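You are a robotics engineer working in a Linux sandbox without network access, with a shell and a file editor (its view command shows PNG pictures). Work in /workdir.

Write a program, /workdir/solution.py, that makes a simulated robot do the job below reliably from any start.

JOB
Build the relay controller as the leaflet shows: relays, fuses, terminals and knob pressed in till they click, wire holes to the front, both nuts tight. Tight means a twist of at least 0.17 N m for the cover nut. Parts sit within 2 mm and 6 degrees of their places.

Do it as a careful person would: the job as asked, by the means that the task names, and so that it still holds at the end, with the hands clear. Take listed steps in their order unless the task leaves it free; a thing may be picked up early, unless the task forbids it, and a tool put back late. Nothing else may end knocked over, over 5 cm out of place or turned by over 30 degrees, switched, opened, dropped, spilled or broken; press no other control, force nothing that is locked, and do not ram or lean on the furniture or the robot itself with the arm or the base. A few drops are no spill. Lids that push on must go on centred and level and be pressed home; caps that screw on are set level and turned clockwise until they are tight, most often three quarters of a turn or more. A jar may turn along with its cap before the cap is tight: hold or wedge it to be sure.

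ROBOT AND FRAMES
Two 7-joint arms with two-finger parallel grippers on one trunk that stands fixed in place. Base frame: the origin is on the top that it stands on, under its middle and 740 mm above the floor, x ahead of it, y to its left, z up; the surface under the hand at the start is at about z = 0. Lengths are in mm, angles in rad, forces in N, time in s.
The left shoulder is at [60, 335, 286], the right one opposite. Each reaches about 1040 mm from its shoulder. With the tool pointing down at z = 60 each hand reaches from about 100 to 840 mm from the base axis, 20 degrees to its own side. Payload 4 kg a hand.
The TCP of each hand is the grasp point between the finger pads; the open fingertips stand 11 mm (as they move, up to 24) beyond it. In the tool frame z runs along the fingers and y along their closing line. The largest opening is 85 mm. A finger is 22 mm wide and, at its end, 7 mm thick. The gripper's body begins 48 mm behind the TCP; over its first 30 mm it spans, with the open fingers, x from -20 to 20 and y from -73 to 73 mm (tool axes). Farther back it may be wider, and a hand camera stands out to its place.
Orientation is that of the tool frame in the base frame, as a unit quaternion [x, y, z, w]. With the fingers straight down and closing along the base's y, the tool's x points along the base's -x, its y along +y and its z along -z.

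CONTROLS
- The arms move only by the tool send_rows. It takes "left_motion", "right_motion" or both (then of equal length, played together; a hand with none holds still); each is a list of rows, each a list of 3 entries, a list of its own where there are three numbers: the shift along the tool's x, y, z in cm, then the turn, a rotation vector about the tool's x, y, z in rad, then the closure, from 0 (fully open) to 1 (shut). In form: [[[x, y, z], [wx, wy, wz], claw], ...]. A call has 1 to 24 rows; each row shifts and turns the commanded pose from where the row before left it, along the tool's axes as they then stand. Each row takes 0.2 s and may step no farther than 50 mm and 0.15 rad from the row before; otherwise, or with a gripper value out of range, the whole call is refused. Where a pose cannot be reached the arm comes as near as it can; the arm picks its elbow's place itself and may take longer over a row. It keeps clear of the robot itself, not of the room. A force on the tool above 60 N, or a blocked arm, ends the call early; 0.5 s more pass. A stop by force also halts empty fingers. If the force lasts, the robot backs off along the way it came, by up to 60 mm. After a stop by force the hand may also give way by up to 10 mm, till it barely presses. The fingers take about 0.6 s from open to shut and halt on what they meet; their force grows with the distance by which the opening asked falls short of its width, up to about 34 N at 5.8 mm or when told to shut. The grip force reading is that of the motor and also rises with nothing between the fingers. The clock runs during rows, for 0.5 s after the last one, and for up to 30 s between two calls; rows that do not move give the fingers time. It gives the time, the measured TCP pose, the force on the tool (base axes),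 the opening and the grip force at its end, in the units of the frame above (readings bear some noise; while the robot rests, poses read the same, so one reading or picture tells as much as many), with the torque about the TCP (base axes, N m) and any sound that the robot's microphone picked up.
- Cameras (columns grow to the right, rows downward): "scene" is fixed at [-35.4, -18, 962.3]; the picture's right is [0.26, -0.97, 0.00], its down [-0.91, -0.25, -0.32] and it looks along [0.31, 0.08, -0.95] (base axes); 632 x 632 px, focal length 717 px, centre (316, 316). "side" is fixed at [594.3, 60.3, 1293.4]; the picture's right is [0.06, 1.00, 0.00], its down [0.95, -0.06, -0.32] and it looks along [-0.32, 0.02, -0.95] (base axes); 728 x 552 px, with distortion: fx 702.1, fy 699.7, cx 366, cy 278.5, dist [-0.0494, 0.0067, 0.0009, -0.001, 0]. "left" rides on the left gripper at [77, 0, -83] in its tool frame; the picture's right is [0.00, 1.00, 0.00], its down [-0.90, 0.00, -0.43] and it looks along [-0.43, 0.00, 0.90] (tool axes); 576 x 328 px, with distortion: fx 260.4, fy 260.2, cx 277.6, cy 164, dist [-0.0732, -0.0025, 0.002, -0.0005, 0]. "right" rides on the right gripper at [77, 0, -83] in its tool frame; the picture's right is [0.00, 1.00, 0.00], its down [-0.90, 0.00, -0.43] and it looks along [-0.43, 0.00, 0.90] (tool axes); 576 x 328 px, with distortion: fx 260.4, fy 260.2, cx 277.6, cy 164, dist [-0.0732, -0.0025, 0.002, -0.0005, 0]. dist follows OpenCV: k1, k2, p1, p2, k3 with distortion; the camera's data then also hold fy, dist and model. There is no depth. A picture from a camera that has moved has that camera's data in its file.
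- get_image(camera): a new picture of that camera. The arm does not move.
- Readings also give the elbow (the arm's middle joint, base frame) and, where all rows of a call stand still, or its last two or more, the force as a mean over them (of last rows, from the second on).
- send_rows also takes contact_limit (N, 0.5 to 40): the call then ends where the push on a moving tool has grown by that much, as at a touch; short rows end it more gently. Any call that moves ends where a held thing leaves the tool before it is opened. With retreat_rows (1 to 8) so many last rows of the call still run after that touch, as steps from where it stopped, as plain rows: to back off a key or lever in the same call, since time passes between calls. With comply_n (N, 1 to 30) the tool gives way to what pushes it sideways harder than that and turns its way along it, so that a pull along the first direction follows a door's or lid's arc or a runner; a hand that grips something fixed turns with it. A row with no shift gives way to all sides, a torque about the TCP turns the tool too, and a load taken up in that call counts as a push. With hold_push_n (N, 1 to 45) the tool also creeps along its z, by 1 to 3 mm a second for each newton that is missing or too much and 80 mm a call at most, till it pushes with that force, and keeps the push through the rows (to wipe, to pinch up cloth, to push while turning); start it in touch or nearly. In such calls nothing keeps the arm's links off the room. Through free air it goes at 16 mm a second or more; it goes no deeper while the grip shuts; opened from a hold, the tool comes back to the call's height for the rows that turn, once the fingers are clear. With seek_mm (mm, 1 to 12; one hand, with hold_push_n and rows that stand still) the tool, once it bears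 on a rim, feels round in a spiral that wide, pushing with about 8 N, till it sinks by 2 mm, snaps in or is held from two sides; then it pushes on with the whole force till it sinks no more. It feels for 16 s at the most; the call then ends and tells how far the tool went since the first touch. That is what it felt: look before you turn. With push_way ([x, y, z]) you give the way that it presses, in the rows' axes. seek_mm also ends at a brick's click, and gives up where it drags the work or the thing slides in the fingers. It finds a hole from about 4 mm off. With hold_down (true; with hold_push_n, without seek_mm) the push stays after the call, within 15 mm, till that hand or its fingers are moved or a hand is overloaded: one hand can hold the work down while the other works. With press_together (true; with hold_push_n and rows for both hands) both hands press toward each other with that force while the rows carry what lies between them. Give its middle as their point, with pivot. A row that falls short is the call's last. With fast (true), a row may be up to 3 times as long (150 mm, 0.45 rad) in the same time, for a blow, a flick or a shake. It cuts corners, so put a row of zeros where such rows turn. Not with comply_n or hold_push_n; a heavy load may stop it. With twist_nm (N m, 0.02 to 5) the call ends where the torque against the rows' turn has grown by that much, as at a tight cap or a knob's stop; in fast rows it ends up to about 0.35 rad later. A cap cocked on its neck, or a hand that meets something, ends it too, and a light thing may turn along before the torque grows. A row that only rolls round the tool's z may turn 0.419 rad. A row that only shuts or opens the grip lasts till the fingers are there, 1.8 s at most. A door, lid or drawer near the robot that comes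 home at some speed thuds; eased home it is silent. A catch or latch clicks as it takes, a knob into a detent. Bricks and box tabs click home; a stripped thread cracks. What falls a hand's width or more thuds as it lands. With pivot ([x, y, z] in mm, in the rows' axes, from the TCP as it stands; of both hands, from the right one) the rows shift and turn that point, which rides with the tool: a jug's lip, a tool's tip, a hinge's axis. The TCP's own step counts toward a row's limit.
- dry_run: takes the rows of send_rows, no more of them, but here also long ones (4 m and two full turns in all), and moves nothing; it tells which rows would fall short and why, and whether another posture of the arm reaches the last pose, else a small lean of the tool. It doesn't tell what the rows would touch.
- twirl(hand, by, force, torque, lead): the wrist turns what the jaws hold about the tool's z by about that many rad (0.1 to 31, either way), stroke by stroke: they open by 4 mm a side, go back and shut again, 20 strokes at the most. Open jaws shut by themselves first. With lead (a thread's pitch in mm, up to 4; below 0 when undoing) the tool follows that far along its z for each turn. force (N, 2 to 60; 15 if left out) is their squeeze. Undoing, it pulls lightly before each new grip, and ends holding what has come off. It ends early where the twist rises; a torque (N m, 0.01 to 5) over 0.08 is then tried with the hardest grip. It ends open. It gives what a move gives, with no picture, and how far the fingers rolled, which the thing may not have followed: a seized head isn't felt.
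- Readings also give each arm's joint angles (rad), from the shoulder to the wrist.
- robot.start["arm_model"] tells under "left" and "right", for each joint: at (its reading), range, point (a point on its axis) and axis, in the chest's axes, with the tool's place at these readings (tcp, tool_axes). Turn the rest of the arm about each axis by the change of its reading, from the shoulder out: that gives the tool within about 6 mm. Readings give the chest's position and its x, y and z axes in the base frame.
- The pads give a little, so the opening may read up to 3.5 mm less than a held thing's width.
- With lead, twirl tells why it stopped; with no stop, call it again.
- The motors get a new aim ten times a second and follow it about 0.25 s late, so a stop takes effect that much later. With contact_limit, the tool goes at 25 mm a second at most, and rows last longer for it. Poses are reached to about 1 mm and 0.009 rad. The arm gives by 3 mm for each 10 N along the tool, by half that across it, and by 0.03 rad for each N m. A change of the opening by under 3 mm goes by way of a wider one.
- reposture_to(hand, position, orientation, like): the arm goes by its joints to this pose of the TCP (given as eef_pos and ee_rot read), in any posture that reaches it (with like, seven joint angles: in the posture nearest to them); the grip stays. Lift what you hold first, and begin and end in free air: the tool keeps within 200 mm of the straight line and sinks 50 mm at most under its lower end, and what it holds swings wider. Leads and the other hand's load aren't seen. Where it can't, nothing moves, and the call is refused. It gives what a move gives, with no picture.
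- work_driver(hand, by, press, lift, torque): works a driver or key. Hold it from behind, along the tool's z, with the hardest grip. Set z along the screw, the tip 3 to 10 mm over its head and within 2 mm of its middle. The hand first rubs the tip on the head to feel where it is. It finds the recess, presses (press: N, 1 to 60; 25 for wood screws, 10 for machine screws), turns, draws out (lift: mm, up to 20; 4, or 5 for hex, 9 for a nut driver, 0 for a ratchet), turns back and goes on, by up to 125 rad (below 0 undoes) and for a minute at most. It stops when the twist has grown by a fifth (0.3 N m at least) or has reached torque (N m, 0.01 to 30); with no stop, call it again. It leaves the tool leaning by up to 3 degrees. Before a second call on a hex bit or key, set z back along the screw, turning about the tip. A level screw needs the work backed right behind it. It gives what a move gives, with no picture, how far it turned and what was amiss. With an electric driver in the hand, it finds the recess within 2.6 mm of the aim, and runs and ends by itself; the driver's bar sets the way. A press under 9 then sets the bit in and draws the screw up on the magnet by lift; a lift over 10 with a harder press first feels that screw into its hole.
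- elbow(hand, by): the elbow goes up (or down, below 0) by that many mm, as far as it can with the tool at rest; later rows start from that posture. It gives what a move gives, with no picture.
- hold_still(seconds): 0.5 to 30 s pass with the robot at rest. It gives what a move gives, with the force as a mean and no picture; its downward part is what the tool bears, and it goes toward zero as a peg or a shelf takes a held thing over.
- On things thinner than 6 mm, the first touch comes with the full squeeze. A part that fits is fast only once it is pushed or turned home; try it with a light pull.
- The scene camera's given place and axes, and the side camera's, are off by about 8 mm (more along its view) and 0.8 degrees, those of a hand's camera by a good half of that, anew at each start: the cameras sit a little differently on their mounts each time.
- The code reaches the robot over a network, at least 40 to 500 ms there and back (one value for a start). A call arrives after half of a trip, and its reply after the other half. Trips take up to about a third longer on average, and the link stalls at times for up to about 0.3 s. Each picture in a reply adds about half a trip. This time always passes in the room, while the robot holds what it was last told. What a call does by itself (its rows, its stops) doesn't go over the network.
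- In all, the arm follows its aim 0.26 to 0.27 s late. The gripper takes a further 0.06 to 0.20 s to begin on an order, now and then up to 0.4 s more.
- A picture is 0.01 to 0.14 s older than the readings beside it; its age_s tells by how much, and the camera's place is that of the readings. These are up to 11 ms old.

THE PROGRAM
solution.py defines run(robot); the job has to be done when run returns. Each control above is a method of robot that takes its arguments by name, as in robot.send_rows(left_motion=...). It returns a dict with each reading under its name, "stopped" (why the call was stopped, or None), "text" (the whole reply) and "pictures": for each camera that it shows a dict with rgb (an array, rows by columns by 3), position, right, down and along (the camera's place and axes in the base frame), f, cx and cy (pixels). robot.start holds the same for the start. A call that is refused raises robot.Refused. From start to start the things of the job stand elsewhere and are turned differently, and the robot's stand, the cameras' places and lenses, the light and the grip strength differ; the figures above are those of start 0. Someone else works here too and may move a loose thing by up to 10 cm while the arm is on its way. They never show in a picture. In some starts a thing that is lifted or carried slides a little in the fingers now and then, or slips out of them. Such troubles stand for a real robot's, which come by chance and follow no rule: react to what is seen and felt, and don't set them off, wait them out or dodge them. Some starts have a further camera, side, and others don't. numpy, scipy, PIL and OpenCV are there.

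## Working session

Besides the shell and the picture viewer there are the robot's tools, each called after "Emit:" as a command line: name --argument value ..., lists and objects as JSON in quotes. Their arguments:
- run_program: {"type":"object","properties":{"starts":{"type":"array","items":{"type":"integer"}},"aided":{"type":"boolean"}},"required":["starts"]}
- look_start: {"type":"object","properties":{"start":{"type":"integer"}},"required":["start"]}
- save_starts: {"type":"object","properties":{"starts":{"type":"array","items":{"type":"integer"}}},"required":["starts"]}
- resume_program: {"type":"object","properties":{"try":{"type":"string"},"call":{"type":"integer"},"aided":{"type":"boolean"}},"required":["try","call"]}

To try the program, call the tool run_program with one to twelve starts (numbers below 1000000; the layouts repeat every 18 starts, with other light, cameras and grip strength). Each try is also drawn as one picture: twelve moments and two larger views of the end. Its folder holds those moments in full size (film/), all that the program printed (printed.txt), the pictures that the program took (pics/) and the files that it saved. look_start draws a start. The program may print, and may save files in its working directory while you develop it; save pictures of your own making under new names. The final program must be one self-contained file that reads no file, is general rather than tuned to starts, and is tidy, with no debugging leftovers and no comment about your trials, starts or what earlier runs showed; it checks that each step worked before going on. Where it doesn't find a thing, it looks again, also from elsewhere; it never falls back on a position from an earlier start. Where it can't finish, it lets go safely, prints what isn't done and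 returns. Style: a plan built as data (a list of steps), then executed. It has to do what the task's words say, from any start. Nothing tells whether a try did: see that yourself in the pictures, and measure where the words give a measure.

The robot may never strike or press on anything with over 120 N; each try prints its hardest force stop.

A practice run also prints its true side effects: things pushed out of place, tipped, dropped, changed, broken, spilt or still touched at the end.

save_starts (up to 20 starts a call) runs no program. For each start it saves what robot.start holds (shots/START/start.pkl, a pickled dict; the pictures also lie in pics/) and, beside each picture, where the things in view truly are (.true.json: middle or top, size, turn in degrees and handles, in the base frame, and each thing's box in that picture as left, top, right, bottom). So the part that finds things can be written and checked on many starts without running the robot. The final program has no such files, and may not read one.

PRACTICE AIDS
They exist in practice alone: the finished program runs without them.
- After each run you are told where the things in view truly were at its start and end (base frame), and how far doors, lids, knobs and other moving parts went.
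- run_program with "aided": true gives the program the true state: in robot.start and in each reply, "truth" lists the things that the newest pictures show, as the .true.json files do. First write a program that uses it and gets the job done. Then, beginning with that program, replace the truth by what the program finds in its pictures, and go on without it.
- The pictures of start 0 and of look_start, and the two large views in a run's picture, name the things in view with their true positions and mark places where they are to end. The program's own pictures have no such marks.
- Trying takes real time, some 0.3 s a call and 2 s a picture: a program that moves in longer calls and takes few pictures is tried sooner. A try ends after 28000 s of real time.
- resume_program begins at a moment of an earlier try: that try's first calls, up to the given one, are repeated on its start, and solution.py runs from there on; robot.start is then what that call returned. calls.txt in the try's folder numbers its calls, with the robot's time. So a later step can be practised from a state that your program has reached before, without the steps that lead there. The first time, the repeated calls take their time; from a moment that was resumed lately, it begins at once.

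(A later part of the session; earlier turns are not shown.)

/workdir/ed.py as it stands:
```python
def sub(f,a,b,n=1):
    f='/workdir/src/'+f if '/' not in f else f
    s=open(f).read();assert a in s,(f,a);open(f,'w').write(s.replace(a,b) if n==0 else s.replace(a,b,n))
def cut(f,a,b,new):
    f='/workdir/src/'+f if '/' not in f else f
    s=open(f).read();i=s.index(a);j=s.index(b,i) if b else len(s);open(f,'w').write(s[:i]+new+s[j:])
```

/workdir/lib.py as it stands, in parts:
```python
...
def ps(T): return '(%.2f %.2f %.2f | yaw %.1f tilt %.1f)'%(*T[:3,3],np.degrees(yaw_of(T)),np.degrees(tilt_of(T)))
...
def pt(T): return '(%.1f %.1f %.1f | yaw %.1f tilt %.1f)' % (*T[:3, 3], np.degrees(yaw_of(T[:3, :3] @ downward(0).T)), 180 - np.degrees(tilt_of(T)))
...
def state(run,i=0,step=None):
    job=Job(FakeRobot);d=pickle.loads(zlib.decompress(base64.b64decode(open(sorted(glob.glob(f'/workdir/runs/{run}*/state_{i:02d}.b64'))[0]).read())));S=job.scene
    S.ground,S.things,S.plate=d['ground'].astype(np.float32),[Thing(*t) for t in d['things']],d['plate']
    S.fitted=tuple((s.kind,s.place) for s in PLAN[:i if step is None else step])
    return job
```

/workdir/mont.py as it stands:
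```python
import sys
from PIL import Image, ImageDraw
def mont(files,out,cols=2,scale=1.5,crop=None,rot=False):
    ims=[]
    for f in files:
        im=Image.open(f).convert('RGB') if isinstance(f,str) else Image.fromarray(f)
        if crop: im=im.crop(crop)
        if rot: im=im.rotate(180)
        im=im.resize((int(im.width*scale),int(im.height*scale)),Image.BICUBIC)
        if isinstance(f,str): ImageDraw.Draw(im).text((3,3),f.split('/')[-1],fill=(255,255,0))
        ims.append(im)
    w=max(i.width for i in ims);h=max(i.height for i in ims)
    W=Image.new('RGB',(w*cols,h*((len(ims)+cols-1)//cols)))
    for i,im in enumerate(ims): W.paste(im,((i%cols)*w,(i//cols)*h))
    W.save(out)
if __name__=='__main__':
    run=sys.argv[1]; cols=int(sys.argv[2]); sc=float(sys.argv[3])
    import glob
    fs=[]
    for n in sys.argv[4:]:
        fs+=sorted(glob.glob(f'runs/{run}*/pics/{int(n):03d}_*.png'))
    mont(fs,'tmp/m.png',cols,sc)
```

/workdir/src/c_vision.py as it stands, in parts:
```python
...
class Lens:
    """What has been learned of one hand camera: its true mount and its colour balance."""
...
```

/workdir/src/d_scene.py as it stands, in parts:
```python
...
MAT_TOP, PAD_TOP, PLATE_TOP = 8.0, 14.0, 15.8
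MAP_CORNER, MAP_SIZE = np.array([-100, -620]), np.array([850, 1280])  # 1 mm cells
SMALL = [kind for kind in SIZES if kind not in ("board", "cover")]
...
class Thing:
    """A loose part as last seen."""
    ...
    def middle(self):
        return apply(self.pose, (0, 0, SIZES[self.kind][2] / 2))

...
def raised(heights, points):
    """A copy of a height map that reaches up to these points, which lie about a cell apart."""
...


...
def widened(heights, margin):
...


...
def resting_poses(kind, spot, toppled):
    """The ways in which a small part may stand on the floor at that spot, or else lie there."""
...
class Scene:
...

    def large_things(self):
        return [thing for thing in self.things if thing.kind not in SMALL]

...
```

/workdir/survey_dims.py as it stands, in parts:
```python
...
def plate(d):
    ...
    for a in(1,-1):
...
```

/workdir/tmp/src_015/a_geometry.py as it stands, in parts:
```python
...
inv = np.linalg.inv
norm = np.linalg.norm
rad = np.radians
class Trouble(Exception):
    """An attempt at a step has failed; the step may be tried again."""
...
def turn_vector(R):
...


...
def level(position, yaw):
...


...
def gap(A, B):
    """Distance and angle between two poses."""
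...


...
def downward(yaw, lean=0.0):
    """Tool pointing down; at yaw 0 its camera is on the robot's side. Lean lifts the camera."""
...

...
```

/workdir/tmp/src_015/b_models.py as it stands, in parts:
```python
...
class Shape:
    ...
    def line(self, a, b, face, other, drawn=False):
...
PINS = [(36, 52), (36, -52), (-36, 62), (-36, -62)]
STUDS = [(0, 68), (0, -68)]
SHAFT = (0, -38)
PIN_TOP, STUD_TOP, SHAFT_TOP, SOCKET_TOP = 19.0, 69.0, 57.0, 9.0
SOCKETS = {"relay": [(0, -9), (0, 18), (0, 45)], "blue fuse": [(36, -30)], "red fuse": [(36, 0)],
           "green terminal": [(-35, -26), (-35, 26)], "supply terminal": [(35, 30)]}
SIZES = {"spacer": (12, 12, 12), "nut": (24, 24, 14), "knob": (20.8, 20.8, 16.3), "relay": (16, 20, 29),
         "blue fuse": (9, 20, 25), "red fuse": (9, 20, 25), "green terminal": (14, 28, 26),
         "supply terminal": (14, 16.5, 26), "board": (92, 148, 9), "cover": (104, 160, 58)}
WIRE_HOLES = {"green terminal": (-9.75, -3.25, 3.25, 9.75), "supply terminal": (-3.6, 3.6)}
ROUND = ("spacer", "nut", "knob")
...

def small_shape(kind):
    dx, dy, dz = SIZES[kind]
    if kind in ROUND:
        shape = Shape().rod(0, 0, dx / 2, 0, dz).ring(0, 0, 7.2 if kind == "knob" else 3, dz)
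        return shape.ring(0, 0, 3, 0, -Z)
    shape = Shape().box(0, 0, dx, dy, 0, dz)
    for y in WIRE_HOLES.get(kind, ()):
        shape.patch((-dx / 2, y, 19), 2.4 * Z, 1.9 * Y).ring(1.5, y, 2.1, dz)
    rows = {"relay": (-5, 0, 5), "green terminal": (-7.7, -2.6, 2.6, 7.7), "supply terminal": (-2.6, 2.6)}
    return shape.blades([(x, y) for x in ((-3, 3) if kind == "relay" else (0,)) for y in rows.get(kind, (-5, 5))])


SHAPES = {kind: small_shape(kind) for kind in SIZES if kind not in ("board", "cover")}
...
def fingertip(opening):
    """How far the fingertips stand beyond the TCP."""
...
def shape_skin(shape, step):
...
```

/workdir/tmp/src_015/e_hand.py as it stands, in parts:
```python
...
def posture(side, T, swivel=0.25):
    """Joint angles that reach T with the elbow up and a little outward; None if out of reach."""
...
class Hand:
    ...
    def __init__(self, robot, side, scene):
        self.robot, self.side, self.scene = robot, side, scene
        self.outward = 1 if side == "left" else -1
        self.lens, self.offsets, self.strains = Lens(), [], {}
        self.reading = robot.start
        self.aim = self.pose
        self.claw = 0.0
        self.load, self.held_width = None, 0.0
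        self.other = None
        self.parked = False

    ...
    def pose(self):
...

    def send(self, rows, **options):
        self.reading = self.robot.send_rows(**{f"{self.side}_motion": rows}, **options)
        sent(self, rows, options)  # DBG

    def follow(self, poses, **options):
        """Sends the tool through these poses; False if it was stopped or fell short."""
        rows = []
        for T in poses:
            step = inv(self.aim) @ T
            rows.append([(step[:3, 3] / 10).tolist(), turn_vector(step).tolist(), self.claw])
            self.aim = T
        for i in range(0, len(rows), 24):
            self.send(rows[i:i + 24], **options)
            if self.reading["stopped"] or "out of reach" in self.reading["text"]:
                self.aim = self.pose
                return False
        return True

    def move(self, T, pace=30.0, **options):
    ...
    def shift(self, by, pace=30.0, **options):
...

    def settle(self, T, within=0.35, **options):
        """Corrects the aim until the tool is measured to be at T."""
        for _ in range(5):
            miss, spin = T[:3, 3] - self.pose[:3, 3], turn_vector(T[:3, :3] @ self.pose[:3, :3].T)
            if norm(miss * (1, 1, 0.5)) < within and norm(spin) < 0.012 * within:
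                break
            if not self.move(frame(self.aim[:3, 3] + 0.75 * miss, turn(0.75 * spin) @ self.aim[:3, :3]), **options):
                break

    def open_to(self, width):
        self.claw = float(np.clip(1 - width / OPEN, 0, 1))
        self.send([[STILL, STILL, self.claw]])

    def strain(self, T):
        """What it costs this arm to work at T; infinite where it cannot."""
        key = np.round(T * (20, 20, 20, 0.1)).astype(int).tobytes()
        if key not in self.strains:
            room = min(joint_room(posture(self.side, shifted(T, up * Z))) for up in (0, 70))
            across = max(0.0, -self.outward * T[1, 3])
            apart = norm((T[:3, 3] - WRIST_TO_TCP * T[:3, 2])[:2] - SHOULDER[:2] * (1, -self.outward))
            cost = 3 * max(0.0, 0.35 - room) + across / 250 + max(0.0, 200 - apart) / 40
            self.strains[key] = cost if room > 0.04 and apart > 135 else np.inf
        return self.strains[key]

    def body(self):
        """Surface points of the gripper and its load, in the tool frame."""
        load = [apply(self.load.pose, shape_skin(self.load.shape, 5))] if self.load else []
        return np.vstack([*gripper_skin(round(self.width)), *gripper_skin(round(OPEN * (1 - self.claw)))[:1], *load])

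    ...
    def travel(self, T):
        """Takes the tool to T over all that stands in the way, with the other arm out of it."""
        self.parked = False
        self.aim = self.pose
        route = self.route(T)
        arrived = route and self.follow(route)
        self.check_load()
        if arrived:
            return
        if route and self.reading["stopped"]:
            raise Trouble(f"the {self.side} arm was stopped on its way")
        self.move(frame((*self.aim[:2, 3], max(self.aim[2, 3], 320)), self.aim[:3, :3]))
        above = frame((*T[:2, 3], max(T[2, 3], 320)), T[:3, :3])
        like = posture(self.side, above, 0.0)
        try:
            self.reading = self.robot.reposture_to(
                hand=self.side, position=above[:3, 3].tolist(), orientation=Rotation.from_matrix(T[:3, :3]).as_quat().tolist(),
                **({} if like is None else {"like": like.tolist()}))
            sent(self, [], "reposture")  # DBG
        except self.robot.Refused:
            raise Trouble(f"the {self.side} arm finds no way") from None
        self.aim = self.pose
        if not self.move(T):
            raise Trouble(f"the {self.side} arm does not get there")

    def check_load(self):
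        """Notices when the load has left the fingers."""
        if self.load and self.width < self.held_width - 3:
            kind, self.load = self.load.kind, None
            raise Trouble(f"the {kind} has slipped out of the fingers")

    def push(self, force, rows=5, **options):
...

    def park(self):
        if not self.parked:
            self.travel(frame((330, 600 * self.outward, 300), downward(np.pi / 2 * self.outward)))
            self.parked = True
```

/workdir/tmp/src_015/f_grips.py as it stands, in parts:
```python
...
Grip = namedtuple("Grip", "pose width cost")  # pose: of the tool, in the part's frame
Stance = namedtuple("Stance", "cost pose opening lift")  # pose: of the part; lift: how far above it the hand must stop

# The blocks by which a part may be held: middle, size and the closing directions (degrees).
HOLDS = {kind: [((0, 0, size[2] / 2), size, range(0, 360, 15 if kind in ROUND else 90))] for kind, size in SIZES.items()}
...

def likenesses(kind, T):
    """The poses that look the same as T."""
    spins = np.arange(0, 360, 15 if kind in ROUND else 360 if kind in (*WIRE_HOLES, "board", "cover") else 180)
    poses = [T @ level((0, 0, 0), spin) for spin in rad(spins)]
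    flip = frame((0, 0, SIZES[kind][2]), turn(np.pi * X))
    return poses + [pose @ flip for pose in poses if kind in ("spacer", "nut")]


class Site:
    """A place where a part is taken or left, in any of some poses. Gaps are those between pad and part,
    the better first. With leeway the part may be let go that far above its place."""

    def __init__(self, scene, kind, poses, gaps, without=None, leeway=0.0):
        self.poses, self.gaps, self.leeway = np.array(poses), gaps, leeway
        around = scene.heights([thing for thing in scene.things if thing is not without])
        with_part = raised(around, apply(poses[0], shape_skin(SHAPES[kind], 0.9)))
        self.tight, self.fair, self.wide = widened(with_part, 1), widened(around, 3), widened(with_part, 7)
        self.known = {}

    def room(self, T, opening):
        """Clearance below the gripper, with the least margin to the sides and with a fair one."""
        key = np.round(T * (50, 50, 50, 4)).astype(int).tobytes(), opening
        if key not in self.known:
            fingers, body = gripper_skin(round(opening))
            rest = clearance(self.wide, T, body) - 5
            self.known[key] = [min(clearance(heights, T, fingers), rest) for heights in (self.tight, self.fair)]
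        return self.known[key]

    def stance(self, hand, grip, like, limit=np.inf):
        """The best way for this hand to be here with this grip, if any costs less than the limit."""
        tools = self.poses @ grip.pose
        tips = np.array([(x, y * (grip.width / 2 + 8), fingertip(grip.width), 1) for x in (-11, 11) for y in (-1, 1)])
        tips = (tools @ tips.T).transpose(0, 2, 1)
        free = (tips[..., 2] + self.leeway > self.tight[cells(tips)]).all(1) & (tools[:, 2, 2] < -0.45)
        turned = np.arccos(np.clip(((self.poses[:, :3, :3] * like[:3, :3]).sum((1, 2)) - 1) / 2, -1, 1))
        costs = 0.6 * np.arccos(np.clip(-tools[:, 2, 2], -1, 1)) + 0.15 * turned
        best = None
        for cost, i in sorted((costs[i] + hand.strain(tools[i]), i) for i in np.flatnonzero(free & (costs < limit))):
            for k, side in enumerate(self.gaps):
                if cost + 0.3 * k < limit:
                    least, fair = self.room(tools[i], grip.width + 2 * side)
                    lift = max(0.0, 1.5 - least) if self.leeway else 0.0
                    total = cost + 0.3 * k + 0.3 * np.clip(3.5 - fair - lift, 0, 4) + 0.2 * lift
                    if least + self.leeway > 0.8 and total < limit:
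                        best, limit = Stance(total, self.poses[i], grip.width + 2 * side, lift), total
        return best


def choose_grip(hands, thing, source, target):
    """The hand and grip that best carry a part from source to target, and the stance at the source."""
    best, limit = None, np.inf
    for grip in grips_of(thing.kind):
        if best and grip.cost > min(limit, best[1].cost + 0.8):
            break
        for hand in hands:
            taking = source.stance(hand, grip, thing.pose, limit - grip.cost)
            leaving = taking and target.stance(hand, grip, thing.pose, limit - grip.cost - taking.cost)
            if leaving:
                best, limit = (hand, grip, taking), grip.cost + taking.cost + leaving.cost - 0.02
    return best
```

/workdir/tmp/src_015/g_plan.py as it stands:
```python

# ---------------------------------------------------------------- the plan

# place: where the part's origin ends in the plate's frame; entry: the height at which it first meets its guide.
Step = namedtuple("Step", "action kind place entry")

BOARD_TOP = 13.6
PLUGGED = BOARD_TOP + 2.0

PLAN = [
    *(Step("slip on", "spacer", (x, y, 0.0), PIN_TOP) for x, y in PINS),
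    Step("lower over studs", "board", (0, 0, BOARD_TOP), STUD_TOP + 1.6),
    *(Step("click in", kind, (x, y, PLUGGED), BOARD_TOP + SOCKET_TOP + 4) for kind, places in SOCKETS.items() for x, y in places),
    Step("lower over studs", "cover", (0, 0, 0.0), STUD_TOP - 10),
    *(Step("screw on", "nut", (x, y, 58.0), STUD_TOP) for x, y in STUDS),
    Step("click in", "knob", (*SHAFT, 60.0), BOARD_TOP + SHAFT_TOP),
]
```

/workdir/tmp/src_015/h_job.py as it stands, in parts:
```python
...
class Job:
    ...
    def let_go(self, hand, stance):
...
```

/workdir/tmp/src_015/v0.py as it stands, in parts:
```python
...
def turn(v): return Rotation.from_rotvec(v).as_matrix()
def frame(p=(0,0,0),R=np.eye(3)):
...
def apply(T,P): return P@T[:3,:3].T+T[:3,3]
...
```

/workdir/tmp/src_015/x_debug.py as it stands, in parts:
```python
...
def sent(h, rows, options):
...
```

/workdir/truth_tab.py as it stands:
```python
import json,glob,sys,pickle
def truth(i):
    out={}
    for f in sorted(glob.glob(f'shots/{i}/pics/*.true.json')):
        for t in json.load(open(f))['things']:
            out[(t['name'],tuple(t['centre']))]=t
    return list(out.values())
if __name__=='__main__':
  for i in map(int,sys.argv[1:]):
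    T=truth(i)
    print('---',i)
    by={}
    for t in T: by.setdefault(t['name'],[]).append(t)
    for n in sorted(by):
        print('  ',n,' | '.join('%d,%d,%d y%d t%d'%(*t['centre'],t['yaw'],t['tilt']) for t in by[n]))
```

```bash
cd /workdir; python3 - <<'E'
from ed import *
# ---- hand
f='e_hand.py'
sub(f,'''        self.lens, self.offsets, self.strains = Lens(), [], {}
''','''        self.lens, self.offsets = Lens(), []
        self.strains, self.shunned = {}, []
        self.sounds = ""
''')
sub(f,'''        self.load, self.held_width = None, 0.0
''','''        self.load, self.held_width, self.origin = None, 0.0, None
''')
cut(f,'    def send(self','    def follow','''    def command(self, control, **arguments):
        try:
            self.reading = getattr(self.robot, control)(**arguments)
        except self.robot.Refused as refusal:
            raise Trouble(f"the {self.side} arm refuses: {refusal}") from None
        self.sounds += " ".join(line for line in self.reading["text"].splitlines() if line.startswith("heard"))
        sent(self, control, arguments)  # DBG

    def send(self, rows, **options):
        self.command("send_rows", **{f"{self.side}_motion": rows}, **options)

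''')
cut(f,'    def settle','    def open_to','''    def settle(self, T, within, points=((0, 0, 0),)):
        """Corrects the aim until these points of the tool frame are measured to be where T puts them."""
        for _ in range(4):
            misses = apply(T, points) - apply(self.pose, points)
            if norm(misses * (1, 1, 0.3), axis=1).max() < within:
                break
            spin = turn_vector(T @ inv(self.pose)) * (len(points) > 1)
            about = frame(apply(self.aim, points).mean(0))
            if not self.move(about @ frame(0.7 * misses.mean(0), turn(0.7 * spin)) @ inv(about) @ self.aim):
                break

    def lower_to(self, z, force, pace=4.0):
        """Goes straight down to a height; False if it touched something first."""
        return self.shift((z - self.pose[2, 3]) * Z, pace, contact_limit=force)

''')
sub(f,'''            self.strains[key] = cost if''','''            cost += sum(1.5 for S in self.shunned if norm((S - T)[:2, 3]) < 30 and gap(S, T)[1] < 0.3)
            self.strains[key] = cost if''')
sub(f,'''    def body(self):''','''    def shun(self, T):
        """Notes that working at T has failed."""
        self.shunned.append(T)
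        self.strains.clear()

    def body(self):''')
cut(f,'        if route and self.reading["stopped"]','    def check_load','''        try:
            if route and self.reading["stopped"]:
                raise Trouble(f"the {self.side} arm was stopped on its way")
            self.change_posture(T)
        except Trouble:
            self.shun(T)
            raise
        self.check_load()

    def change_posture(self, T):
        """Gets to T by way of a fresh posture, taken up high above the table."""
        self.move(frame((*self.aim[:2, 3], max(self.aim[2, 3], 320)), self.aim[:3, :3]))
        above = frame((*T[:2, 3], max(T[2, 3], 320)), T[:3, :3])
        like = posture(self.side, above, 0.0)
        self.command("reposture_to", hand=self.side, position=above[:3, 3].tolist(),
                     orientation=Rotation.from_matrix(T[:3, :3]).as_quat().tolist(),
                     **({} if like is None else {"like": like.tolist()}))
        self.aim = self.pose
        if not self.move(T):
            raise Trouble(f"the {self.side} arm does not get there")

''')
sub(f,'''    def park(self):''','''    def let_go(self, opening):
        self.aim, self.load = self.pose, None
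        self.open_to(opening)
        self.shift(45 * Z, 12)

    def park(self):''')

# ---- grips
f='f_grips.py'
cut(f,'# The blocks by which','def likenesses','''# The blocks by which a part may be held: the block's frame, its size and the closing directions (degrees).
HOLDS = {kind: [(frame((0, 0, size[2] / 2)), size, (0,) if kind in ROUND else (0, 90, 180, 270) if kind in WIRE_HOLES else (0, 90))]
         for kind, size in SIZES.items()}
HOLDS["cover"] = [(frame((0, 0, 43)), (45, 60, 30), (90, 270))]
HOLDS["board"] = [(frame((x, y, SOCKET_TOP / 2)), (SIZES[kind][0] + 4.7, SIZES[kind][1] + 4.7, SOCKET_TOP), (0, 90, 180, 270))
                  for kind, places in SOCKETS.items() for x, y in places]
for kind in ROUND:  # one that lies on its side may also be held by its two ends
    HOLDS[kind].append((frame((0, 0, SIZES[kind][2] / 2), turn(np.pi / 2 * Y)), SIZES[kind][::-1], (90, 270)))


@lru_cache(None)
def grips_of(kind):
    """The grips on a part, the surest first; those that its symmetry repeats are left out."""
    leans = (0, 10, 20, 32, 45, 58) + (75, 90, 110, 135, 180) * (kind in SMALL and kind not in ("spacer", "nut"))
    grips = []
    for block, (dx, dy, dz), yaws in HOLDS[kind]:
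        for yaw in yaws:
            width, breadth = (dx, dy) if yaw % 180 else (dy, dx)
            on_line = kind in ROUND and not yaw
            face = np.array([(x, 0, z) for x in ([0] if on_line else np.arange(0.5 - breadth / 2, breadth / 2))
                             for z in np.arange(0.25 - dz / 2, dz / 2, 0.5)])
            for lean in rad(np.unique(leans + tuple(-lean for lean in leans))) if block[2, 2] > 0.5 else (0,):
                R = downward(0, lean)
                x, _, z = (face @ R).T
                for aside in (0, -4, 4, -7, 7, -10, 10, -13, 13, -16, 16) if abs(lean) > 0.5 else (0, -5, 5):
                    for depth in np.arange(-8, max(z) + 1, 1.0 if dz < 20 else 2.0):
                        touch = ((abs(x - aside) <= 11) & (z <= depth)).sum() / 2
                        touch = touch if on_line else np.sqrt(touch)
                        cost = 0.25 * max(0, {"cover": 20, "nut": 7}.get(kind, 13) - touch)
                        cost += 0.04 * abs(aside) + 0.02 * max(depth, 0) + 1.5 * min(abs(lean), 1) + 0.025 * norm(block[:2, 3])
                        tool = level((0, 0, 0), rad(yaw)) @ frame(R=R) @ frame((aside, 0, depth - fingertip(width)))
                        if touch >= 6:
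                            grips.append(Grip(block @ tool, width, cost))
    return sorted(grips, key=lambda grip: grip.cost)


''')
cut(f,'class Site','    def room','''class Site:
    """A place where a part is taken or left, in any of some poses. Gaps are those between pad and part,
    the better first. With leeway the part may be let go that far above its place. Upright: with a plumb tool."""

    def __init__(self, scene, kind, poses, gaps, without=None, leeway=0.0, upright=False):
        self.poses, self.gaps, self.leeway = np.array(poses), gaps, leeway
        self.steepness = 0.995 if upright else 0.45
        around = scene.heights([thing for thing in scene.things if thing is not without])
        with_part = around if kind in SMALL else raised(around, apply(poses[0], shape_skin(SHAPES[kind], 0.9)))
        self.tight, self.fair, self.wide = widened(with_part, 1), widened(around, 3), widened(with_part, 7)
        self.known = {}

''')
sub(f,'''        """The best way for this hand to be here with this grip, if any costs less than the limit."""''',
'''        """The best way for this hand to be here with this grip, turned about like a given tool pose;
        None if none costs less than the limit."""''')
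sub(f,'(tools[:, 2, 2] < -0.45)','(tools[:, 2, 2] < -self.steepness)')
sub(f,'((self.poses[:, :3, :3] * like[:3, :3])','((tools[:, :3, :3] * like[:3, :3])')
cut(f,'def choose_grip',None,'''def source_site(scene, thing):
    return Site(scene, thing.kind, likenesses(thing.kind, thing.pose), (5, 3), thing)


def choose_carry(hands, kind, source, target):
    """The hand and grip that best take a part from source to target; None if there are none."""
    best, limit = None, np.inf
    for grip in grips_of(kind):
        if best and grip.cost > min(limit, best.grip.cost + 0.8):
            break
        for hand in hands:
            taking = source.stance(hand, grip, hand.at_ease, limit - grip.cost)
            leaving = taking and target.stance(hand, grip, taking.pose @ grip.pose, limit - grip.cost - taking.cost)
            if leaving:
                best = Carry(grip.cost + taking.cost + leaving.cost, hand, grip, taking, leaving)
                limit = best.cost - 0.02
    return best


def choose_stopover(hands, scene, thing, target):
    """The best carry to a free spot from which a small part can go on to the target with a new grip."""
    kind, options = thing.kind, []
    for spot in scene.free_spots(thing):
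        poses = resting_poses(kind, spot, True) + resting_poses(kind, spot, False) * (kind in ROUND)
        for up in np.unique(np.round([T[2, :3] for T in poses]), axis=0):
            same_rest = [T for T in poses if T[2, :3] @ up > 0.9]
            there = Site(scene, kind, [S for T in same_rest for S in likenesses(kind, T) if abs(S[2, :3]).max() > 0.999],
                         (5, 3), thing)
            onward = choose_carry(hands, kind, there, target)
            if onward:
                there = Site(scene, kind, likenesses(kind, onward.taking.pose), (5, 3), thing)
                carry = choose_carry(hands, kind, source_site(scene, thing), there)
                options += [carry._replace(cost=carry.cost + onward.cost)] if carry else []
        if options:
            break
    return min(options, key=lambda carry: carry.cost, default=None)
''')
sub(f,'''Stance = namedtuple''','''Carry = namedtuple("Carry", "cost hand grip taking leaving")  # with the stances at both ends
Stance = namedtuple''')
sub('e_hand.py','''        self.lens, self.offsets = Lens(), []
''','''        self.at_ease = frame((330, 600 * self.outward, 300), downward(np.pi / 2 * self.outward))
        self.lens, self.offsets = Lens(), []
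''')
sub('e_hand.py','self.travel(frame((330, 600 * self.outward, 300), downward(np.pi / 2 * self.outward)))','self.travel(self.at_ease)')

# ---- scene
f='d_scene.py'
sub(f,'''    def large_things(self):''','''    def free_spots(self, thing):
        """Spots of level ground with room all round to set a thing down, the handiest first."""
        heights = self.heights([other for other in self.things if other is not thing])
        room = sum(cv2.distanceTransform((heights == z).astype(np.uint8), cv2.DIST_L2, 3) for z in (0, MAT_TOP))
        tall = cv2.distanceTransform((heights < 35).astype(np.uint8), cv2.DIST_L2, 3)
        x, y = np.indices(MAP_SIZE) + MAP_CORNER[:, None, None]
        merit = np.minimum(room, 50) + 0.4 * np.minimum(tall, 130) - 0.08 * np.hypot(2 * (x - 300), y - thing.middle[1])
        merit[(room < 32) | (x < 150) | (x > 480) | (abs(y) > 470)] = -np.inf
        for _ in range(3):
            at = np.unravel_index(merit.argmax(), merit.shape)
            if merit[at] > -np.inf:
                yield np.array([x[at], y[at], heights[at]], float)
            merit[np.hypot(x - x[at], y - y[at]) < 150] = -np.inf

    def large_things(self):''')
sub('b_models.py','''def small_shape(kind):
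    dx, dy, dz = SIZES[kind]
''','''def small_shape(kind):
    dx, dy, dz = SIZES[kind]
''')
open('src/g_plan.py','w').write('''

# ---------------------------------------------------------------- the plan

# place: where the part's origin ends in the plate's frame; entry: the height at which it first meets its guide.
Step = namedtuple("Step", "action kind place entry")

BOARD_TOP = 13.6
PLUGGED = BOARD_TOP + 5.8

PLAN = [
    *(Step("slip on", "spacer", (x, y, 0.0), PIN_TOP) for x, y in PINS),
    Step("lower over studs", "board", (0, 0, BOARD_TOP), STUD_TOP + 1.6),
    *(Step("click in", kind, (x, y, PLUGGED), BOARD_TOP + SOCKET_TOP + 4) for kind, places in SOCKETS.items() for x, y in places),
    Step("lower over studs", "cover", (0, 0, 0.0), STUD_TOP - 10),
    *(Step("screw on", "nut", (x, y, 58.0), STUD_TOP) for x, y in STUDS),
    Step("click in", "knob", (*SHAFT, 60.0), BOARD_TOP + SHAFT_TOP),
]
''')
E
cat > t2.py <<'E'
from lib import *
def show(name,job,th,step):
    S=job.scene;t0=time.time();tg=Site(S,step.kind,likenesses(step.kind,S.plate@frame(step.place)),(3,2),leeway=9.5*(step.kind=='spacer'),upright=step.kind=='nut')
    b=choose_carry(job.hands,th.kind,source_site(S,th),tg);tag='direct'
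    for b,tag in ((b,tag),)+(((choose_stopover(job.hands,S,th,tg),'STOPOVER'),) if (not b or b.cost>4) and th.kind in SMALL else ()):
        print(name,th.kind,ps(th.pose),tag,'%.1fs'%(time.time()-t0),end=' ')
        if b: print('%.2f'%b.cost,b.hand.side,'grip',pt(b.grip.pose),'w%.0f c%.2f'%b.grip[1:],'\n     pick',pt(b.taking.pose@b.grip.pose),'%.2f'%b.taking.cost,b.taking.opening,'put',pt(b.leaving.pose@b.grip.pose),'%.2f'%b.leaving.cost,b.leaving.opening,round(b.leaving.lift,1))
        else: print(None)
if __name__=='__main__':
  job=state('014_start41');S=job.scene
  for i,step in enumerate(PLAN):
    th=max((t for t in S.things if t.kind==step.kind),key=lambda t:t.score+t.pose[2,2])
    show(i,job,th,step);S.things.remove(th);S.fitted+=((step.kind,step.place),)
  job=state('014_start39');S=job.scene;S.things=[t for t in S.things if t.kind!='spacer']
  th=Thing('spacer',level((473,72,6),1.57)@frame(R=turn(np.pi/2*Y))@frame((0,0,-6)));S.things.append(th);show('L0',job,th,PLAN[0])
E
python3 t2.py
```

```text
0 spacer (240.03 -56.29 8.00 | yaw -0.0 tilt 0.0) direct 5.1s 2.26 left grip (-0.0 0.0 27.0 | yaw 0.0 tilt 0.0) w12 c1.06 
     pick (240.0 -56.3 35.0 | yaw 165.0 tilt 0.0) 0.66 22 put (366.2 122.1 42.8 | yaw 164.8 tilt 0.0) 0.54 18 0.0
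1 spacer (280.48 216.45 8.00 | yaw 0.0 tilt 0.0) direct 2.0s 2.28 right grip (-0.0 0.0 27.0 | yaw 0.0 tilt 0.0) w12 c1.06 
     pick (280.5 216.4 35.0 | yaw -90.0 tilt 0.0) 0.92 22 put (365.8 18.1 42.8 | yaw -135.2 tilt 0.0) 0.30 18 0.0
2 spacer (160.53 -102.22 -0.00 | yaw -0.0 tilt 0.0) direct 3.3s 2.68 left grip (-0.0 0.0 27.0 | yaw 0.0 tilt 0.0) w12 c1.06 
     pick (160.5 -102.2 27.0 | yaw 90.0 tilt 0.0) 0.59 22 put (294.2 132.3 42.8 | yaw 149.8 tilt 0.0) 1.03 18 0.0
3 spacer (203.66 -20.47 -0.00 | yaw -0.0 tilt 0.0) direct 14.9s 4.41 left grip (3.5 0.0 30.3 | yaw 0.0 tilt 20.0) w12 c2.47 
     pick (200.2 -20.5 30.3 | yaw 180.0 tilt 20.0) 1.69 22 put (290.4 7.4 46.1 | yaw -165.2 tilt 20.0) 0.25 18 0.0
3 spacer (203.66 -20.47 -0.00 | yaw -0.0 tilt 0.0) STOPOVER 14.9s 7.24 right grip (2.6 0.0 29.1 | yaw 0.0 tilt 32.0) w12 c2.55 
     pick (206.3 -20.5 29.1 | yaw -0.0 tilt 32.0) 1.19 18 put (333.3 -335.3 29.1 | yaw -60.0 tilt 32.0) 0.64 22 0.0
4 board (211.93 361.73 12.97 | yaw 0.8 tilt 14.0) direct 27.0s 6.26 left grip (0.0 60.4 25.5 | yaw -90.0 tilt 45.0) w21 c3.74 
     pick (204.8 421.9 37.9 | yaw -95.0 tilt 46.5) 1.23 30.7 put (330.2 130.6 54.9 | yaw -90.2 tilt 45.0) 1.29 26.7 0.0
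5 relay (409.74 -204.46 14.00 | yaw 179.9 tilt 0.0) direct 1.5s 0.53 right grip (-0.0 -0.0 44.4 | yaw 90.0 tilt 0.0) w16 c0.00 
     pick (409.7 -204.5 58.4 | yaw -90.1 tilt 0.0) 0.28 26 put (330.0 61.2 79.6 | yaw -90.2 tilt 0.0) 0.24 22 0.0
6 relay (409.84 -85.23 14.00 | yaw 0.3 tilt 0.0) direct 0.4s 0.36 right grip (-0.0 -0.0 44.4 | yaw 90.0 tilt 0.0) w16 c0.00 
     pick (409.8 -85.2 58.4 | yaw -89.7 tilt 0.0) 0.00 26 put (330.1 88.2 79.6 | yaw -90.2 tilt 0.0) 0.35 22 0.0
7 relay (410.02 -144.30 14.00 | yaw 2.4 tilt 0.0) direct 0.5s 0.63 right grip (-0.0 -0.0 44.4 | yaw 90.0 tilt 0.0) w16 c0.00 
     pick (410.0 -144.3 58.4 | yaw -87.6 tilt 0.0) 0.16 26 put (330.1 115.2 79.6 | yaw -90.2 tilt 0.0) 0.47 22 0.0
8 blue fuse (350.12 -124.03 18.50 | yaw -76.6 tilt 90.0) direct 24.1s 5.37 right grip (22.5 0.0 29.3 | yaw 0.0 tilt 45.0) w20 c2.94 
     pick (356.9 -152.6 41.0 | yaw 103.4 tilt 45.0) 1.21 30 put (388.4 40.0 64.5 | yaw -0.2 tilt 45.0) 1.22 26 0.0
8 blue fuse (350.12 -124.03 18.50 | yaw -76.6 tilt 90.0) STOPOVER 24.1s 10.20 left grip (21.8 0.0 12.5 | yaw 0.0 tilt 90.0) w20 c1.79 
     pick (353.0 -136.2 40.3 | yaw 103.4 tilt 0.0) 0.68 30 put (325.0 -336.0 26.3 | yaw -165.0 tilt 0.0) 2.57 30 0.0
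9 red fuse (349.62 -84.50 14.00 | yaw 176.3 tilt 0.0) direct 0.4s 0.36 left grip (-0.0 -0.0 40.5 | yaw 90.0 tilt 0.0) w9 c0.00 
     pick (349.6 -84.5 54.5 | yaw 86.3 tilt 0.0) 0.35 19 put (366.0 70.1 75.7 | yaw 89.8 tilt 0.0) 0.01 15 0.0
10 green terminal (289.67 -144.30 14.00 | yaw 0.6 tilt 0.0) direct 1.3s 0.72 left grip (-0.0 -0.0 41.0 | yaw 90.0 tilt 0.0) w14 c0.00 
     pick (289.7 -144.3 55.0 | yaw 90.6 tilt 0.0) 0.58 24 put (294.9 44.3 76.2 | yaw 89.8 tilt 0.0) 0.14 20 0.0
11 green terminal (290.09 -84.36 14.00 | yaw 0.6 tilt 0.0) direct 0.3s 0.66 left grip (-0.0 -0.0 41.0 | yaw 90.0 tilt 0.0) w14 c0.00 
     pick (290.1 -84.4 55.0 | yaw 90.6 tilt 0.0) 0.34 24 put (295.1 96.3 76.2 | yaw 89.8 tilt 0.0) 0.32 20 0.0
12 supply terminal (289.77 -204.08 14.00 | yaw 4.6 tilt 0.0) direct 1.0s 0.94 left grip (-0.0 -0.0 39.0 | yaw 90.0 tilt 0.0) w14 c0.00 
     pick (289.8 -204.1 53.0 | yaw 94.6 tilt 0.0) 0.83 24 put (365.1 100.1 74.2 | yaw 89.8 tilt 0.0) 0.11 20 0.0
13 cover (424.49 282.03 8.40 | yaw 5.8 tilt 0.0) direct 1.2s 1.58 left grip (-0.0 -0.0 68.3 | yaw 90.0 tilt 0.0) w45 c1.11 
     pick (424.5 282.0 76.7 | yaw 95.8 tilt 0.0) 0.16 55 put (330.0 70.2 84.1 | yaw 89.8 tilt 0.0) 0.31 51 0.0
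14 nut (240.28 104.49 8.00 | yaw 0.0 tilt 0.0) direct 1.5s 1.04 left grip (-0.0 0.0 30.6 | yaw 0.0 tilt 0.0) w24 c0.00 
     pick (240.3 104.5 38.6 | yaw 135.0 tilt 0.0) 0.99 34 put (330.2 138.2 104.4 | yaw 134.8 tilt 0.0) 0.05 30 0.0
15 nut (239.94 36.66 8.00 | yaw -0.0 tilt 0.0) direct 0.3s 0.51 right grip (-0.0 0.0 30.6 | yaw 0.0 tilt 0.0) w24 c0.00 
     pick (239.9 36.7 38.6 | yaw -135.0 tilt 0.0) 0.50 34 put (329.8 2.2 104.4 | yaw -135.2 tilt 0.0) 0.01 30 0.0
16 knob (363.69 -219.11 14.00 | yaw -0.0 tilt 0.0) direct 0.6s 0.91 right grip (-0.0 0.0 26.9 | yaw 0.0 tilt 0.0) w21 c0.10 
     pick (363.7 -219.1 40.9 | yaw -90.0 tilt 0.0) 0.68 30.8 put (329.9 32.2 102.7 | yaw -90.2 tilt 0.0) 0.13 26.8 0.0
L0 spacer (473.00 66.00 6.00 | yaw 90.0 tilt 90.0) direct 7.1s None
L0 spacer (473.00 66.00 6.00 | yaw 90.0 tilt 90.0) STOPOVER 7.1s 10.01 left grip (27.0 -0.0 6.0 | yaw 90.0 tilt 90.0) w12 c1.75 
     pick (473.0 72.0 33.0 | yaw -0.0 tilt 0.0) 0.89 22 put (175.5 112.0 29.4 | yaw -0.0 tilt 30.0) 0.49 22 0.0
```

```bash
cd /workdir; cat > t.py <<'E'
from lib import *
ims=[]
for r in ('014_start41','014_start39','014_start42','014_start44','014_start45','014_start46'):
    job=state(r);H=job.scene.heights()[100:800]
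    ims.append(cv2.applyColorMap(np.clip(np.sqrt(H)*28,0,255).astype(np.uint8),cv2.COLORMAP_TURBO)[::-1,::-1,::-1].copy())
mont(ims,'tmp/m.png',2,.65)
E
python3 t.py
```

```text
(no output)
```

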